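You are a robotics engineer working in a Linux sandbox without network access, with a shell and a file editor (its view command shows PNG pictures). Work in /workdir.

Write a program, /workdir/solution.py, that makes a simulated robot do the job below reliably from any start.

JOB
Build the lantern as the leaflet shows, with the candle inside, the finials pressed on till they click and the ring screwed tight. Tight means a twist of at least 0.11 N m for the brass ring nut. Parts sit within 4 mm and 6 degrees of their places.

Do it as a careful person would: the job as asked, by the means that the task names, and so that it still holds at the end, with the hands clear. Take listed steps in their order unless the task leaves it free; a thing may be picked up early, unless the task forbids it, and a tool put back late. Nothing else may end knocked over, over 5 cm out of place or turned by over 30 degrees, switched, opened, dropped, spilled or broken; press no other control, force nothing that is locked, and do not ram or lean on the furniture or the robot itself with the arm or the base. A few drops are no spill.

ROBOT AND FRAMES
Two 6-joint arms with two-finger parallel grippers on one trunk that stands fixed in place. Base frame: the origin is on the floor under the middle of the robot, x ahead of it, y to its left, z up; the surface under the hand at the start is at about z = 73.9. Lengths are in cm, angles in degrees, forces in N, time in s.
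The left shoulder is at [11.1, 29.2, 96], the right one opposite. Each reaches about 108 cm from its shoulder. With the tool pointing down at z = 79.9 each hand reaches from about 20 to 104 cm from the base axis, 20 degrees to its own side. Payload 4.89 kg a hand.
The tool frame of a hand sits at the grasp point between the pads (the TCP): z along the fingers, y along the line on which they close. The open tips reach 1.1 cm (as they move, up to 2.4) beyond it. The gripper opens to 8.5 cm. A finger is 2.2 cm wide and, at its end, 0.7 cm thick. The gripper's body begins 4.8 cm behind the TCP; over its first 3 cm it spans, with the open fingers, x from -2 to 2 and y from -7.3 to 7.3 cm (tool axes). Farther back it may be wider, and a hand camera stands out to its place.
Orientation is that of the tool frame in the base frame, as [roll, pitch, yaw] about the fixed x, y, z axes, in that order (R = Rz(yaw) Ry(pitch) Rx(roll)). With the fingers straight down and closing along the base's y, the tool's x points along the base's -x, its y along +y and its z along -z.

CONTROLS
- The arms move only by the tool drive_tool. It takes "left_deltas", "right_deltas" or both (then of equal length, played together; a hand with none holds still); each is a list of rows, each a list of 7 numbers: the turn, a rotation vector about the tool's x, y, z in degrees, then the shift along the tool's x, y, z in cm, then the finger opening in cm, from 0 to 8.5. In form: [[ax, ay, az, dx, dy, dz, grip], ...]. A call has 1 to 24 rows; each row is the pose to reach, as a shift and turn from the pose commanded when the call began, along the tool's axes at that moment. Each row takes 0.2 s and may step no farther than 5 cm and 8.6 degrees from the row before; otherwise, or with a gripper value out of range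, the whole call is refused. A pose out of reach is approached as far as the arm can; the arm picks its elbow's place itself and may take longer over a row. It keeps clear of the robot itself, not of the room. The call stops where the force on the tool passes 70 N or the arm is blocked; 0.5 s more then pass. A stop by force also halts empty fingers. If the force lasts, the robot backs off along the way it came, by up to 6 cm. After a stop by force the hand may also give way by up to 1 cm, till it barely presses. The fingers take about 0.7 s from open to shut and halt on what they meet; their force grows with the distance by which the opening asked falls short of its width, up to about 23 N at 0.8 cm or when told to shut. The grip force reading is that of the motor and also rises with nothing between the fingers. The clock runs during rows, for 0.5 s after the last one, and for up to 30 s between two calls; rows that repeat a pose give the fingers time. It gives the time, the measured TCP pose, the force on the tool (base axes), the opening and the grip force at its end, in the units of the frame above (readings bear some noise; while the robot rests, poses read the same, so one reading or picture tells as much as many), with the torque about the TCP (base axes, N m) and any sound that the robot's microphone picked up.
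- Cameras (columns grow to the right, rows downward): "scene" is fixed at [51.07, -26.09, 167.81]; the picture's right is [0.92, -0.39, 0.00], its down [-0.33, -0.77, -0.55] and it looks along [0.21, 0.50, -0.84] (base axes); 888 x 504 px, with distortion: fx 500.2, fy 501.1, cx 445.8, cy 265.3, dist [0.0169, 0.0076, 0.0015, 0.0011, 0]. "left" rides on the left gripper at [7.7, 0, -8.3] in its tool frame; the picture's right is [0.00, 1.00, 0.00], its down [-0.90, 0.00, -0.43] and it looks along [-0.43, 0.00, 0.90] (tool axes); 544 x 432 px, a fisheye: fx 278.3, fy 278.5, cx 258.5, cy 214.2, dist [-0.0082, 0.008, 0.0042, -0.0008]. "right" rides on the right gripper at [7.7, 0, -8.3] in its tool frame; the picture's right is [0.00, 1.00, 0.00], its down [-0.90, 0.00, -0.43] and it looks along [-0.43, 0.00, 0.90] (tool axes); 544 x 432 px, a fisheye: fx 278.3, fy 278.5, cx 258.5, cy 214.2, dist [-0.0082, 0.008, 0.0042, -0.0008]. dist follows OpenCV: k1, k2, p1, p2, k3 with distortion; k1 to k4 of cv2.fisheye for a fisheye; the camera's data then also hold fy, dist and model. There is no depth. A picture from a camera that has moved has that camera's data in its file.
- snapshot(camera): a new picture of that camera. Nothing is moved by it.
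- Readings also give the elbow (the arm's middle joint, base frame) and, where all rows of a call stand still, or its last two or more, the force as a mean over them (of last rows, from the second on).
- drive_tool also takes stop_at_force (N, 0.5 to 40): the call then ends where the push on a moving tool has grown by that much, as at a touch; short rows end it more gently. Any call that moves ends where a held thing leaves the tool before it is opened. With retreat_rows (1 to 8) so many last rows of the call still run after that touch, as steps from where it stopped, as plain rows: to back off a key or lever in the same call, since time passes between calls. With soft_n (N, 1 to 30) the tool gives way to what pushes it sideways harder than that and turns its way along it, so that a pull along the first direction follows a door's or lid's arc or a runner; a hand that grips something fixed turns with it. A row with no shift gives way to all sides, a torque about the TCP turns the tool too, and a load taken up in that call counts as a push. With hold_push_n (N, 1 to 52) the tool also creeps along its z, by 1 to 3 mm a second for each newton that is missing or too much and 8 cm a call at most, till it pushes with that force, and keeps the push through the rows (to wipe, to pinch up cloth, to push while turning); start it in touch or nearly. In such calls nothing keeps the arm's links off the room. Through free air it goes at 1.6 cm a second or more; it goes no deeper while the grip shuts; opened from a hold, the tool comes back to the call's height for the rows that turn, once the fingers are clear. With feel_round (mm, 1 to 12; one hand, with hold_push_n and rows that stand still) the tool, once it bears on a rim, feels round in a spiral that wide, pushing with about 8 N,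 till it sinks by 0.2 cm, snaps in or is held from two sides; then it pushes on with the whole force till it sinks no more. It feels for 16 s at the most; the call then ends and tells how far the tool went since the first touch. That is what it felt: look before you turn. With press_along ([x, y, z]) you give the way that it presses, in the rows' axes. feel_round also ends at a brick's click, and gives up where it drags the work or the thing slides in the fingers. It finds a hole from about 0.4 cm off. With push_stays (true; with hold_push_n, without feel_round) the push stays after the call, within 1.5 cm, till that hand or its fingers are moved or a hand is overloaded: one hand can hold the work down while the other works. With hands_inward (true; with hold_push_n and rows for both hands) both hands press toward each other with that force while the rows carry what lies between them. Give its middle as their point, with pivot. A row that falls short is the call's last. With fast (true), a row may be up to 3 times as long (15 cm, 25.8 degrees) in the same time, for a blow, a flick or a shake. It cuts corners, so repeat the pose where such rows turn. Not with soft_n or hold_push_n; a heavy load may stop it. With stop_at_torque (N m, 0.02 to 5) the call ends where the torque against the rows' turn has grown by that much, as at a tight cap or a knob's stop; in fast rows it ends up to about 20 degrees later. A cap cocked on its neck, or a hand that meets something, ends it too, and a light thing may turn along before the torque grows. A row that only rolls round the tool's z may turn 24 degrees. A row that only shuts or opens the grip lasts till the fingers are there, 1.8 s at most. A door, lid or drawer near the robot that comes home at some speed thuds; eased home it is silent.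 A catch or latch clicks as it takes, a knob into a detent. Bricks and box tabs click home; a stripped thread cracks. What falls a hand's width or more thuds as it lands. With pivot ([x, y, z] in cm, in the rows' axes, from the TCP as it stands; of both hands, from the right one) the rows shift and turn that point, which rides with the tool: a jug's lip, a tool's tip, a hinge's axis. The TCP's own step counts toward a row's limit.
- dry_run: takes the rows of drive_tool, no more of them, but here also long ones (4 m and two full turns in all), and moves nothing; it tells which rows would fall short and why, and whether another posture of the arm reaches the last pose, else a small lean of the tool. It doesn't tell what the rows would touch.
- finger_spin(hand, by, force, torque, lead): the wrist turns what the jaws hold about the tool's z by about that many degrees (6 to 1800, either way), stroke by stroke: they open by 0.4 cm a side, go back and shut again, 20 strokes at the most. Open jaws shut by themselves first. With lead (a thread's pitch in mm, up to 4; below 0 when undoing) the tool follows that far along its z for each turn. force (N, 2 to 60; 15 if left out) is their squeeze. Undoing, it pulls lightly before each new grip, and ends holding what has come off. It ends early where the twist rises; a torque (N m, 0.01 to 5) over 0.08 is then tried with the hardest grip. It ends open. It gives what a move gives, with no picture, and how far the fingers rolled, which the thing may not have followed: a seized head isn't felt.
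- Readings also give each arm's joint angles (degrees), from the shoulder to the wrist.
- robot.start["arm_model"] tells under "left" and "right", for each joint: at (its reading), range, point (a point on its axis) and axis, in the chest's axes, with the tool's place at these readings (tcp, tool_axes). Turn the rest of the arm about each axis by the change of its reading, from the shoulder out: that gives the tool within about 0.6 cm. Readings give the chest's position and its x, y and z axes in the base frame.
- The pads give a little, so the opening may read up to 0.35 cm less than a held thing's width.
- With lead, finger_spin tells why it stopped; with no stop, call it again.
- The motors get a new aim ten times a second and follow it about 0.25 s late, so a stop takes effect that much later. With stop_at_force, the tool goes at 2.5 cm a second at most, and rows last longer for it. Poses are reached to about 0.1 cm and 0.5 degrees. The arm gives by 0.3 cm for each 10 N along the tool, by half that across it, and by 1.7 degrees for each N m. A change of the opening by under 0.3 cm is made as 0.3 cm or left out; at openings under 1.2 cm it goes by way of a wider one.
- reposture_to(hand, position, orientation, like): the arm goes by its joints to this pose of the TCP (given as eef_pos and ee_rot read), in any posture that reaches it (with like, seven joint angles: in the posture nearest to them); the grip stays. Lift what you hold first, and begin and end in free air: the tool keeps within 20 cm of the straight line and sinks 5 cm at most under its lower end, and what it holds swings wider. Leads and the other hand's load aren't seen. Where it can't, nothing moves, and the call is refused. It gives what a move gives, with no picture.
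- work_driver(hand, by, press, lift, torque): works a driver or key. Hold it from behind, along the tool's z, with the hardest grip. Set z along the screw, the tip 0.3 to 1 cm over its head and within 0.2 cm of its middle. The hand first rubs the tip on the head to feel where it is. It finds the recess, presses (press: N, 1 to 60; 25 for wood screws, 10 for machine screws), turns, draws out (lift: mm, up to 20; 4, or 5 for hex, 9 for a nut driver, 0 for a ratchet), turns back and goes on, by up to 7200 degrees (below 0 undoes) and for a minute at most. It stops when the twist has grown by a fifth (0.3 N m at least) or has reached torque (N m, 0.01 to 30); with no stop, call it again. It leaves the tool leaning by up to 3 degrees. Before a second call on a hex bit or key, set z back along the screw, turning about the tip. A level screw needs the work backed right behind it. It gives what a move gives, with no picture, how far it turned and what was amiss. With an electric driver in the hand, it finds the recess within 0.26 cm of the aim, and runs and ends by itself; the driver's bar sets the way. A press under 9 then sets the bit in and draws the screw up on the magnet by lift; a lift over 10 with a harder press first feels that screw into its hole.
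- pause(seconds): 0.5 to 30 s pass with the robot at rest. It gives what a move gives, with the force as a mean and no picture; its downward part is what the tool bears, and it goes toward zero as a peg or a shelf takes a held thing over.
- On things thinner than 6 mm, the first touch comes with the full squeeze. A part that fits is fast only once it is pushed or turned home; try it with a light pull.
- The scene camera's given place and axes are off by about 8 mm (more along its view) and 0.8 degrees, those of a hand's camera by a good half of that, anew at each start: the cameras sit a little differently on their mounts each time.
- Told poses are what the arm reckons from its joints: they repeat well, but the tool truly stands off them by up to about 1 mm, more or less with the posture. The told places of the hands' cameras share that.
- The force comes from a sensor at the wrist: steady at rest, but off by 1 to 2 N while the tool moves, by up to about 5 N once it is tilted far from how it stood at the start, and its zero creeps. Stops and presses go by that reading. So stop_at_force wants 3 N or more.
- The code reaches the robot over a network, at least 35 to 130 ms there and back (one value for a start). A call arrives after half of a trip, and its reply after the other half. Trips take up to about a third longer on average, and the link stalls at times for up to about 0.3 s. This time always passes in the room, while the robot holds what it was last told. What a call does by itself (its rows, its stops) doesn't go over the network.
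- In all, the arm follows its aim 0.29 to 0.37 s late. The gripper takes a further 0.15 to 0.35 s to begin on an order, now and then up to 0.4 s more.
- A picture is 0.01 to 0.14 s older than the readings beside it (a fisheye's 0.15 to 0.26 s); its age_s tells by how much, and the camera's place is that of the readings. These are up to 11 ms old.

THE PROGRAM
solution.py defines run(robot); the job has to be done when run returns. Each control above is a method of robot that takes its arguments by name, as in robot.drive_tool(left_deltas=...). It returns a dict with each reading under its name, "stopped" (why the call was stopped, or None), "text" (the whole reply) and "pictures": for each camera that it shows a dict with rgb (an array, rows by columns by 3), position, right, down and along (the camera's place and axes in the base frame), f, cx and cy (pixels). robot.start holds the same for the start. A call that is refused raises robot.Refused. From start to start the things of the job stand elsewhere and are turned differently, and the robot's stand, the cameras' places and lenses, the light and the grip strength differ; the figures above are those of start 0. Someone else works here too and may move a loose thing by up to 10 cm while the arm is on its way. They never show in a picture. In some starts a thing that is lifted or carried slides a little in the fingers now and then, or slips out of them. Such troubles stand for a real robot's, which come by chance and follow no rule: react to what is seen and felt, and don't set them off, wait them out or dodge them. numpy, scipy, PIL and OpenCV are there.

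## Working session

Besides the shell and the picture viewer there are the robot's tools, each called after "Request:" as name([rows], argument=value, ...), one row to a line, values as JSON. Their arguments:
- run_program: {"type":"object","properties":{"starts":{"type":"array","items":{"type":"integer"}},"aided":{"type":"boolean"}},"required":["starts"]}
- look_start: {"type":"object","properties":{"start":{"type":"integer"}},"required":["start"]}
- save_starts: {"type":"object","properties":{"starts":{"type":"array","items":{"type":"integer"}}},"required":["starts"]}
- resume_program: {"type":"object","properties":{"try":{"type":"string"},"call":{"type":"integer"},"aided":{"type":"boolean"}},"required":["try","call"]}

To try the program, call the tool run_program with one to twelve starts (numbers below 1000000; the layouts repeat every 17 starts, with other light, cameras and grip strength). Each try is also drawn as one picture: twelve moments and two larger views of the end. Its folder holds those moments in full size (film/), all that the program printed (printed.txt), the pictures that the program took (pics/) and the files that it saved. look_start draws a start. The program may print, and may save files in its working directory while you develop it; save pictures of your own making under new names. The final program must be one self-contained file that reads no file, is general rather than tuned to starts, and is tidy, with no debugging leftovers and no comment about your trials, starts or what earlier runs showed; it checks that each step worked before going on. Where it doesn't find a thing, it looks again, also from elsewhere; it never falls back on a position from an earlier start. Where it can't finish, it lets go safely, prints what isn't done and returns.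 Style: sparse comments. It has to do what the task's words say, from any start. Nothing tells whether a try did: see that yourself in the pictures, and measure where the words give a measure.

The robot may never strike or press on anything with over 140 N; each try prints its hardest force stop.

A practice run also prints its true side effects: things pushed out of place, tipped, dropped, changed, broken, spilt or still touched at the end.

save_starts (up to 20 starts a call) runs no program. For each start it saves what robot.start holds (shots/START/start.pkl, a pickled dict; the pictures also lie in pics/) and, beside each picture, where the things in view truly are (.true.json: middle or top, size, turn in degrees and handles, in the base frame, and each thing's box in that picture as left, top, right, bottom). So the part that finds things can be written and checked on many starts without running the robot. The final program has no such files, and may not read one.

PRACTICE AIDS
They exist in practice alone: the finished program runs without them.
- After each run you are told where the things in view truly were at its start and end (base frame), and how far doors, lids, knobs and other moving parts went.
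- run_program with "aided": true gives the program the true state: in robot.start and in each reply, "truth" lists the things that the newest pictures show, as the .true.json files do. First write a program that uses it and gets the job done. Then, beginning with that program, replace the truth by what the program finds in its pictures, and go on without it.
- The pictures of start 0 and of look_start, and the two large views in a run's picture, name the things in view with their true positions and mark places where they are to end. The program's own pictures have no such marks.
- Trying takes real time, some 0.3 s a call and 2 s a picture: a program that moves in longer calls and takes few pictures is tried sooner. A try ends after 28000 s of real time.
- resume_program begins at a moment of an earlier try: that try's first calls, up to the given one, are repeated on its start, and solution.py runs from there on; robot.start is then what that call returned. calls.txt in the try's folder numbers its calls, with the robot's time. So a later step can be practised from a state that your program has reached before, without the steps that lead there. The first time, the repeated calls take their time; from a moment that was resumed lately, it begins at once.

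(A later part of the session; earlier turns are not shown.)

Request:
run_program(starts=[8,0,9], aided=true)

```text
start 8: the program ran to its end; ended at 360 s after 176 calls; force stops 0; side effects: none; picture: runs/018_start8/film.png
truly, at the start (base frame, cm): lantern base middle [76.7, 6.0, 75.7], turned -67.0 degrees; grooved post middle [90.9, 38.8, 82.2], turned -96.0 degrees; lantern panel middle [87.5, -17.3, 80.6], turned -11.0 degrees; grooved post middle [90.3, 33.3, 82.2], turned 84.0 degrees; lantern panel middle [86.6, -21.8, 80.6], turned -11.0 degrees; grooved post middle [89.7, 27.7, 82.2], turned -6.0 degrees; lantern panel middle [85.7, -26.3, 80.6], turned -11.0 degrees; grooved post middle [89.2, 22.1, 82.2], turned 174.0 degrees; lantern panel middle [84.9, -30.8, 80.6], turned -11.0 degrees; battery candle middle [63.7, 21.6, 77.3], turned 60.0 degrees; top frame middle [73.6, -12.9, 75.0], turned 88.0 degrees; lantern roof middle [72.6, -34.7, 77.6], turned 69.0 degrees; pointed finial middle [64.1, 30.2, 75.4], turned 162.0 degrees; pointed finial middle [76.1, 29.3, 75.4], turned 16.0 degrees; pointed finial middle [76.7, 38.2, 75.4], turned 45.0 degrees; pointed finial middle [91.1, 6.2, 75.4], turned -62.0 degrees
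truly, at the end (base frame, cm): lantern base middle [70.9, 4.7, 75.7], turned -2.0 degrees; grooved post middle [66.3, 0.5, 82.8], turned -2.0 degrees; lantern panel middle [70.9, 9.2, 82.4], turned -2.0 degrees; grooved post middle [75.5, 9.0, 82.8], turned 177.0 degrees; lantern panel middle [75.3, 4.7, 82.4], turned 88.0 degrees; grooved post middle [75.1, 0.2, 82.8], turned 85.0 degrees; lantern panel middle [70.6, 0.4, 82.4], turned -2.0 degrees; grooved post middle [66.6, 9.3, 82.8], turned -92.0 degrees; lantern panel middle [76.8, -5.6, 76.7], turned 22.0 degrees; battery candle middle [70.9, 4.6, 78.3], turned 70.0 degrees; top frame middle [73.6, -12.9, 75.0], turned 88.0 degrees; lantern roof middle [72.6, -34.7, 77.6], turned 69.0 degrees; pointed finial middle [64.1, 30.2, 75.4], turned 162.0 degrees; pointed finial middle [76.1, 29.3, 75.4], turned 16.0 degrees; pointed finial middle [76.7, 38.2, 75.4], turned 45.0 degrees; pointed finial middle [91.1, 6.2, 75.4], turned -62.0 degrees

start 0: the program ran to its end; ended at 669 s after 332 calls; force stops 0; side effects: none; picture: runs/018_start0/film.png
truly, at the start (base frame, cm): lantern base middle [85.6, 26.2, 75.1], turned -173.0 degrees; grooved post middle [81.6, 58.8, 81.6], turned -79.0 degrees; lantern panel middle [89.0, 12.6, 80.0], turned 15.0 degrees; grooved post middle [82.7, 53.3, 81.6], turned 101.0 degrees; lantern panel middle [90.1, 8.1, 80.0], turned 15.0 degrees; grooved post middle [83.7, 47.8, 81.6], turned 11.0 degrees; lantern panel middle [91.3, 3.7, 80.0], turned 15.0 degrees; grooved post middle [84.8, 42.3, 81.6], turned -169.0 degrees; lantern panel middle [92.4, -0.8, 80.0], turned 15.0 degrees; battery candle middle [70.1, 14.2, 76.7], turned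 -36.0 degrees; top frame middle [74.2, 1.7, 74.4], turned 113.0 degrees; lantern roof middle [79.9, -15.0, 77.0], turned -82.0 degrees; pointed finial middle [70.2, 38.0, 74.8], turned 72.0 degrees; pointed finial middle [63.5, 46.0, 74.8], turned -179.0 degrees; pointed finial middle [74.7, 42.6, 74.8], turned -131.0 degrees; pointed finial middle [68.6, 57.2, 74.8], turned 92.0 degrees
truly, at the end (base frame, cm): lantern base middle [71.1, 19.5, 75.1], turned -129.0 degrees; grooved post middle [64.9, 18.9, 82.2], turned -39.0 degrees; lantern panel middle [74.5, 16.8, 81.8], turned 51.0 degrees; grooved post middle [77.3, 20.2, 82.2], turned 141.0 degrees; lantern panel middle [90.2, 9.4, 80.0], turned 15.0 degrees; grooved post middle [70.4, 25.7, 82.2], turned -129.0 degrees; lantern panel middle [73.8, 23.0, 81.8], turned -39.0 degrees; grooved post middle [71.7, 13.4, 82.2], turned 51.0 degrees; lantern panel middle [92.5, 0.6, 80.0], turned 15.0 degrees; battery candle middle [71.1, 19.5, 77.7], turned 84.0 degrees; top frame middle [74.2, 1.7, 74.4], turned 113.0 degrees; lantern roof middle [79.9, -15.0, 77.0], turned -82.0 degrees; pointed finial middle [70.2, 38.0, 74.8], turned 72.0 degrees; pointed finial middle [63.5, 46.0, 74.8], turned -179.0 degrees; pointed finial middle [74.7, 42.6, 74.8], turned -131.0 degrees; pointed finial middle [68.6, 57.2, 74.8], turned 92.0 degrees

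start 9: the program ran to its end; ended at 111 s after 43 calls; force stops 0; side effects: none; picture: runs/018_start9/film.png
truly, at the start (base frame, cm): lantern base middle [87.1, 0.4, 74.7], turned -96.0 degrees; grooved post middle [96.8, 31.8, 81.2], turned -107.0 degrees; lantern panel middle [88.8, -16.3, 79.6], turned -12.0 degrees; grooved post middle [95.2, 26.4, 81.2], turned 73.0 degrees; lantern panel middle [87.9, -20.8, 79.6], turned -12.0 degrees; grooved post middle [93.5, 21.1, 81.2], turned -17.0 degrees; lantern panel middle [86.9, -25.3, 79.6], turned -12.0 degrees; grooved post middle [91.9, 15.7, 81.2], turned 163.0 degrees; lantern panel middle [86.0, -29.8, 79.6], turned -12.0 degrees; battery candle middle [66.9, 9.5, 76.3], turned -1.0 degrees; top frame middle [67.2, -6.0, 74.0], turned 104.0 degrees; lantern roof middle [68.2, -25.6, 76.5], turned 128.0 degrees; pointed finial middle [81.1, 34.8, 74.3], turned 168.0 degrees; pointed finial middle [88.7, 45.8, 74.3], turned -93.0 degrees; pointed finial middle [91.6, 39.9, 74.3], turned -132.0 degrees; pointed finial middle [77.1, 10.4, 74.3], turned 110.0 degrees
truly, at the end (base frame, cm): lantern base middle [87.1, 0.4, 74.7], turned -96.0 degrees; grooved post middle [96.8, 31.8, 81.2], turned -107.0 degrees; lantern panel middle [88.8, -16.3, 79.6], turned -12.0 degrees; grooved post middle [95.2, 26.4, 81.2], turned 73.0 degrees; lantern panel middle [87.9, -20.8, 79.6], turned -12.0 degrees; grooved post middle [93.5, 21.1, 81.2], turned -17.0 degrees; lantern panel middle [86.9, -25.3, 79.6], turned -12.0 degrees; grooved post middle [91.9, 15.7, 81.2], turned 163.0 degrees; lantern panel middle [86.0, -29.8, 79.6], turned -12.0 degrees; battery candle middle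 [66.9, 9.5, 76.3], turned -1.0 degrees; top frame middle [68.5, 0.5, 74.0], turned 107.0 degrees; lantern roof middle [68.2, -25.6, 76.5], turned 128.0 degrees; pointed finial middle [81.1, 34.8, 74.3], turned 168.0 degrees; pointed finial middle [88.7, 45.8, 74.3], turned -93.0 degrees; pointed finial middle [91.6, 39.9, 74.3], turned -132.0 degrees; pointed finial middle [77.1, 10.4, 74.3], turned 110.0 degrees
```

```bash
cd /workdir && cat > exp/p.sh <<'E'
grep -v '^ *$' /workdir/runs/$1/printed.txt | sed 's/  */ /g; s/\[ /[/g; s/ \]/]/g; s/\. / /g; s/\.\]/]/g' | cut -c1-${2:-170}
E
sh exp/p.sh 018_start8 | grep -v '^ pic' | head -75; sh exp/p.sh 018_start9 | tail -5
```

```text
SEARCHED 61.1 16 missing []
site [77 6] 155
site [71 5] 105
site [73 7] 107
site [72 -7] 113
site [70 -9] 114
MOVE t61.1 c35 base left cost 4.0 lean 0/0 [77 6 76]->[71 5 75] relay
 place [0.05 -0.03 0] 0.0 [0.83]
 c41 at_forc6 d[0.04 0.01 0.04] z78.07 F[-1 1 1] M0.0 w6.24 
 grip [-0.02 0.07 0.03][0 -0.2 0.1] [0.77]
 c47 at_forc4 STOP d[-0.06 0.01 0.32] z78.08 F[-0 0 -2] M0.04 w4.44 
MOVE t118.2 c49 candle right cost 4.0 lean 0/0 [64 22 77]->[71 5 76] 
 place [0.08 -0.13 -0] 3.8 [0.74]
 c54 at_forc6 d[-0.08 -0 -0.01] z78.97 F[0 -0 0] M0.01 w5.85 
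 grip [-0.11 0.04 0.12][-0.2 0.3 -0] [0.81]
 lantern [-0.11 -0.09 0] 0.2 [0.81]
 c60 at_forc4 d[-0.04 -0.01 0.01] z80.00 F[-0 -0 -0] M0.02 w3.72 
 c61 at_forc7 d[0.08 0.02 0.21] z80.00 F[-0 -0 3] M0.02 w3.72 
MOVE t143.9 c64 post left cost 3.5 lean 0/0 [90 33 82]->[75 9 76] 
 place [0.01 -0.1 0] 0.2 [0.61]
 c69 at_forc6 d[0.03 -0.02 -0.06] z86.82 F[-0 0 0] M0.0 w3.76 
 grip [-0.04 0.05 -0.04][0.2 -0 0.1] [0.74]
 lantern [0.05 0.03 -0.05] 0.1 [0.87 0.76]
 c75 at_forc4 STOP d[0.02 0.05 0.25] z87.43 F[-1 0 0] M0.0 w2.19 
MOVE t173.0 c78 post left cost 3.5 lean 0/0 [90 28 82]->[75 0 76] 
 place [0.02 -0.07 -0] 0.2 [0.67]
 c82 at_forc6 d[0.03 -0 -0.01] z86.87 F[0 0 -0] M0.01 w3.81 
 grip [-0.04 0.06 -0.01][0.2 -0 0] [0.7]
 lantern [0.04 0.05 0.07] 0.3 [0.84 0.61 0.82]
 c88 at_forc4 STOP d[-0.01 -0.03 0.19] z87.48 F[-0 0 0] M0.01 w2.19 
MOVE t197.3 c91 post left cost 3.5 lean 0/0 [89 22 82]->[67 9 76] 
 place [-0.01 -0.1 -0] 0.4 [0.78]
 c95 at_forc6 d[-0.02 -0.03 0.07] z86.95 F[0 0 1] M0.01 w3.81 
 grip [-0.04 0.05 0.12][-0.1 -0 0] [0.63]
 lantern [-0.01 0.01 0.01] 0.1 [0.86 0.77 0.96 0.7]
 c101 at_forc4 d[0.02 -0 0.13] z87.56 F[-1 -0 2] M0.01 w2.19 
 c102 at_forc7 d[0.04 -0 0.23] z87.56 F[-1 1 6] M0.01 w2.19 
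MOVE t222.1 c105 post left cost 3.6 lean 0/0 [91 39 82]->[66 1 76] 
 place [0.02 -0.09 0] 0.3 [0.9]
 c109 at_forc6 d[-0.03 0.05 0.01] z86.89 F[-1 0 0] M0.0 w3.81 
 grip [-0.03 0.05 0.19][0.2 -0.1 0] [0.58]
 lantern [-0.04 0.04 -0] 0.3 [0.83 0.52 0.72 0.97 0.87]
 c115 at_forc4 d[0 -0.03 0.2] z87.69 F[-0 0 3] M0.02 w2.19 
 c116 at_forc7 STOP d[0.02 0.01 0.28] z87.67 F[0 -0 0] M0.02 w2.19 
MOVE t247.9 c119 panel right cost 3.8 lean 0/0 [87 -22 81]->[75 5 77] 
 place [0.03 0.01 -0] 0.1 [0.87]
 c124 at_forc6 d[0.06 0.02 0.03] z85.71 F[0 -0 -0] M0.0 w2.16 
 grip [-0.03 0.02 0.1][0.1 -0 0.1] [0.86]
 lantern [0.01 0.01 0.01] 0.3 [0.84 0.54 0.93 0.84 0.8 0.62] [0.9 0.82]
 c130 at_forc4 d[-0 0.05 -0.08] z97.24 F[-0 -0 -0] M0.01 w0.59 
 c131 at_forc7 d[0.04 -0.04 0.2] z87.52 F[-0 -2 3] M0.01 w0.59 
MOVE t279.3 c134 panel right cost 3.5 lean 0/0 [87 -17 81]->[71 9 77] 
 place [0.02 0.05 0] 0.1 [0.87]
 c138 at_forc6 d[0.02 -0 -0.06] z84.92 F[0 -1 -0] M0.01 w2.19 
 grip [-0.02 0.06 -0.02][0.2 -0 0.3] [0.95]
 lantern [0.05 0.02 -0.02] 0.3 [0.78 0.68 0.66 0.79 0.46 0.75 0.87] [0.63 0.5]
 c144 at_forc4 d[0 -0.02 -0.02] z96.46 F[-0 -0 -0] M0.02 w0.59 
 c145 at_forc7 d[-0.07 0.02 0.24] z86.72 F[-0 -1 4] M0.01 w0.59 
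MOVE t307.8 c148 panel right cost 3.8 lean 0/0 [85 -31 81]->[71 0 77] 
 place [0.03 0.05 0] 0.1 [0.85]
 c152 at_forc6 d[-0.06 0.04 0.06] z85.74 F[0 -0 0] M0.02 w2.19 
a part slipped out of the fingers
SEARCHED 331.6 43 missing []
MOVE t331.6 c162 panel right cost 3.5 lean 0/0 [86 -26 81]->[71 0 77] 
 place [0.05 0.04 -0] 0.3 [0.92]
 c166 at_forc6 d[-0.01 0.02 0.04] z85.02 F[0 -1 -1] M0.01 w2.16 
 grip [-0.02 0.02 0.01][-0.1 0.1 0.1] [0.96]
 lantern [-0 0.02 0.03] 0.2 [0.79 0.58 0.81 0.86 0.84 0.74 0.87 0.89] [0.87 0.8]
 c172 at_forc4 d[0 0.01 0.06] z96.60 F[0 -1 -1] M0.02 w0.59 
 c173 at_forc7 STOP d[-0.03 0.05 0.24] z86.78 F[0 -0 0] M0.0 w0.59 
The lantern is not finished: no panel is found that can be brought to its place.
END cpu 52
 pic16 pick c39
 place [0.07 0.09 -0] 0.1 [0.9]
 c41 at_forc6 STOP d[0.04 -0.06 0.65] z76.57 F[0 0 2] M0.0 w5.04 
The lantern is not finished: the fingers missed the top frame.
END cpu 27
```

```bash
cd /workdir && sh exp/p.sh 018_start0 | awk '/MOVE.*panel/{f=1} f' | cut -c1-140 | head -48; sed -n '154,158p' runs/018_start8/calls.txt | cut -c1-250; sed -n '36,43p' runs/018_start9/calls.txt | cut -c1-150
```

```text
MOVE t307.1 c151 panel left cost 3.8 lean 0/0 [89 13 80]->[74 17 76] 
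 pic41 pick c153
 place [0 0.01 -0] 0.1 [0.83]
 c155 at_forc6 d[0.02 -0.03 -0.05] z84.97 F[0 -0 -0] M0.01 w2.24 
 picked True 0.61
 pic42 put c159
 grip [-0.01 0.01 0.01][0.1 0 0] [0.9]
 lantern [-0.01 0 -0.01] 0.0 [0.79 0.77 0.82 0.7 0.76 0.62] [0.84 0.7]
 c161 at_forc4 d[-0.02 0.01 0.01] z96.53 F[1 -0 -0] M0.01 w0.61 
 c162 at_forc7 d[0.04 -0.02 0.25] z86.77 F[-0 0 6] M-0.01 w0.61 
 pic43 put c165
MOVE t335.4 c165 panel left cost 4.3 lean 8/8 [90 8 80]->[74 23 76] 
 pic44 pick c168
 place [-0.04 -0.02 -0] 0.1 [0.91]
 c170 at_forc6 d[0.01 0.04 0] z85.01 F[0 -0 0] M0.01 w2.2 
a part slipped out of the fingers
SEARCHED 426.4 60 missing ['panel']
MOVE t426.4 c209 panel left cost 5.2 lean 16/16 [91 4 80]->[74 23 76] 
 pic60 pick c212
 place [-0.01 -0.02 -0] 0.1 [0.83]
 c214 at_forc6 d[-0.01 -0.04 -0.01] z84.95 F[1 -0 0] M0.05 w2.17 
 picked True 0.61
 pic61 put c219
 grip [-0 0.03 0.12][0.1 0 0.1] [0.76]
 lantern [0.05 -0 -0.01] 0.3 [0.76 0.88 0.72 0.87 0.28 0.87 0.87] [0.62 0.23]
 c221 at_forc4 d[-0.03 0.01 0.05] z96.59 F[0 -1 -0] M0.03 w0.61 
 c222 at_forc7 d[-0.03 0.02 0.22] z86.76 F[-0 -0 5] M0.01 w0.61 
 pic62 put c225
MOVE t465.5 c225 panel right cost 5.0 lean 16/16 [92 -1 80]->[68 16 76] 
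 pic63 pick c228
the panel is not where it was
SEARCHED 576.9 87 missing ['panel']
MOVE t576.9 c282 panel right cost 5.3 lean 16/16 [92 1 79]->[68 16 76] 
 pic87 pick c285
the panel is not where it was
SEARCHED 668.7 109 missing ['panel']
The lantern is not finished: no panel is found that can be brought to its place.
END cpu 47
154 318.9 s drive_tool
155 322.1 s drive_tool
156 323.6 s drive_tool
157 325.7 s drive_tool
158 325.8 s snapshot
36 71.3 s snapshot
37 100.2 s drive_tool
38 104.4 s drive_tool
39 104.5 s snapshot
40 105.5 s drive_tool
41 108.2 s drive_tool
42 109.4 s drive_tool
43 110.9 s drive_tool
```

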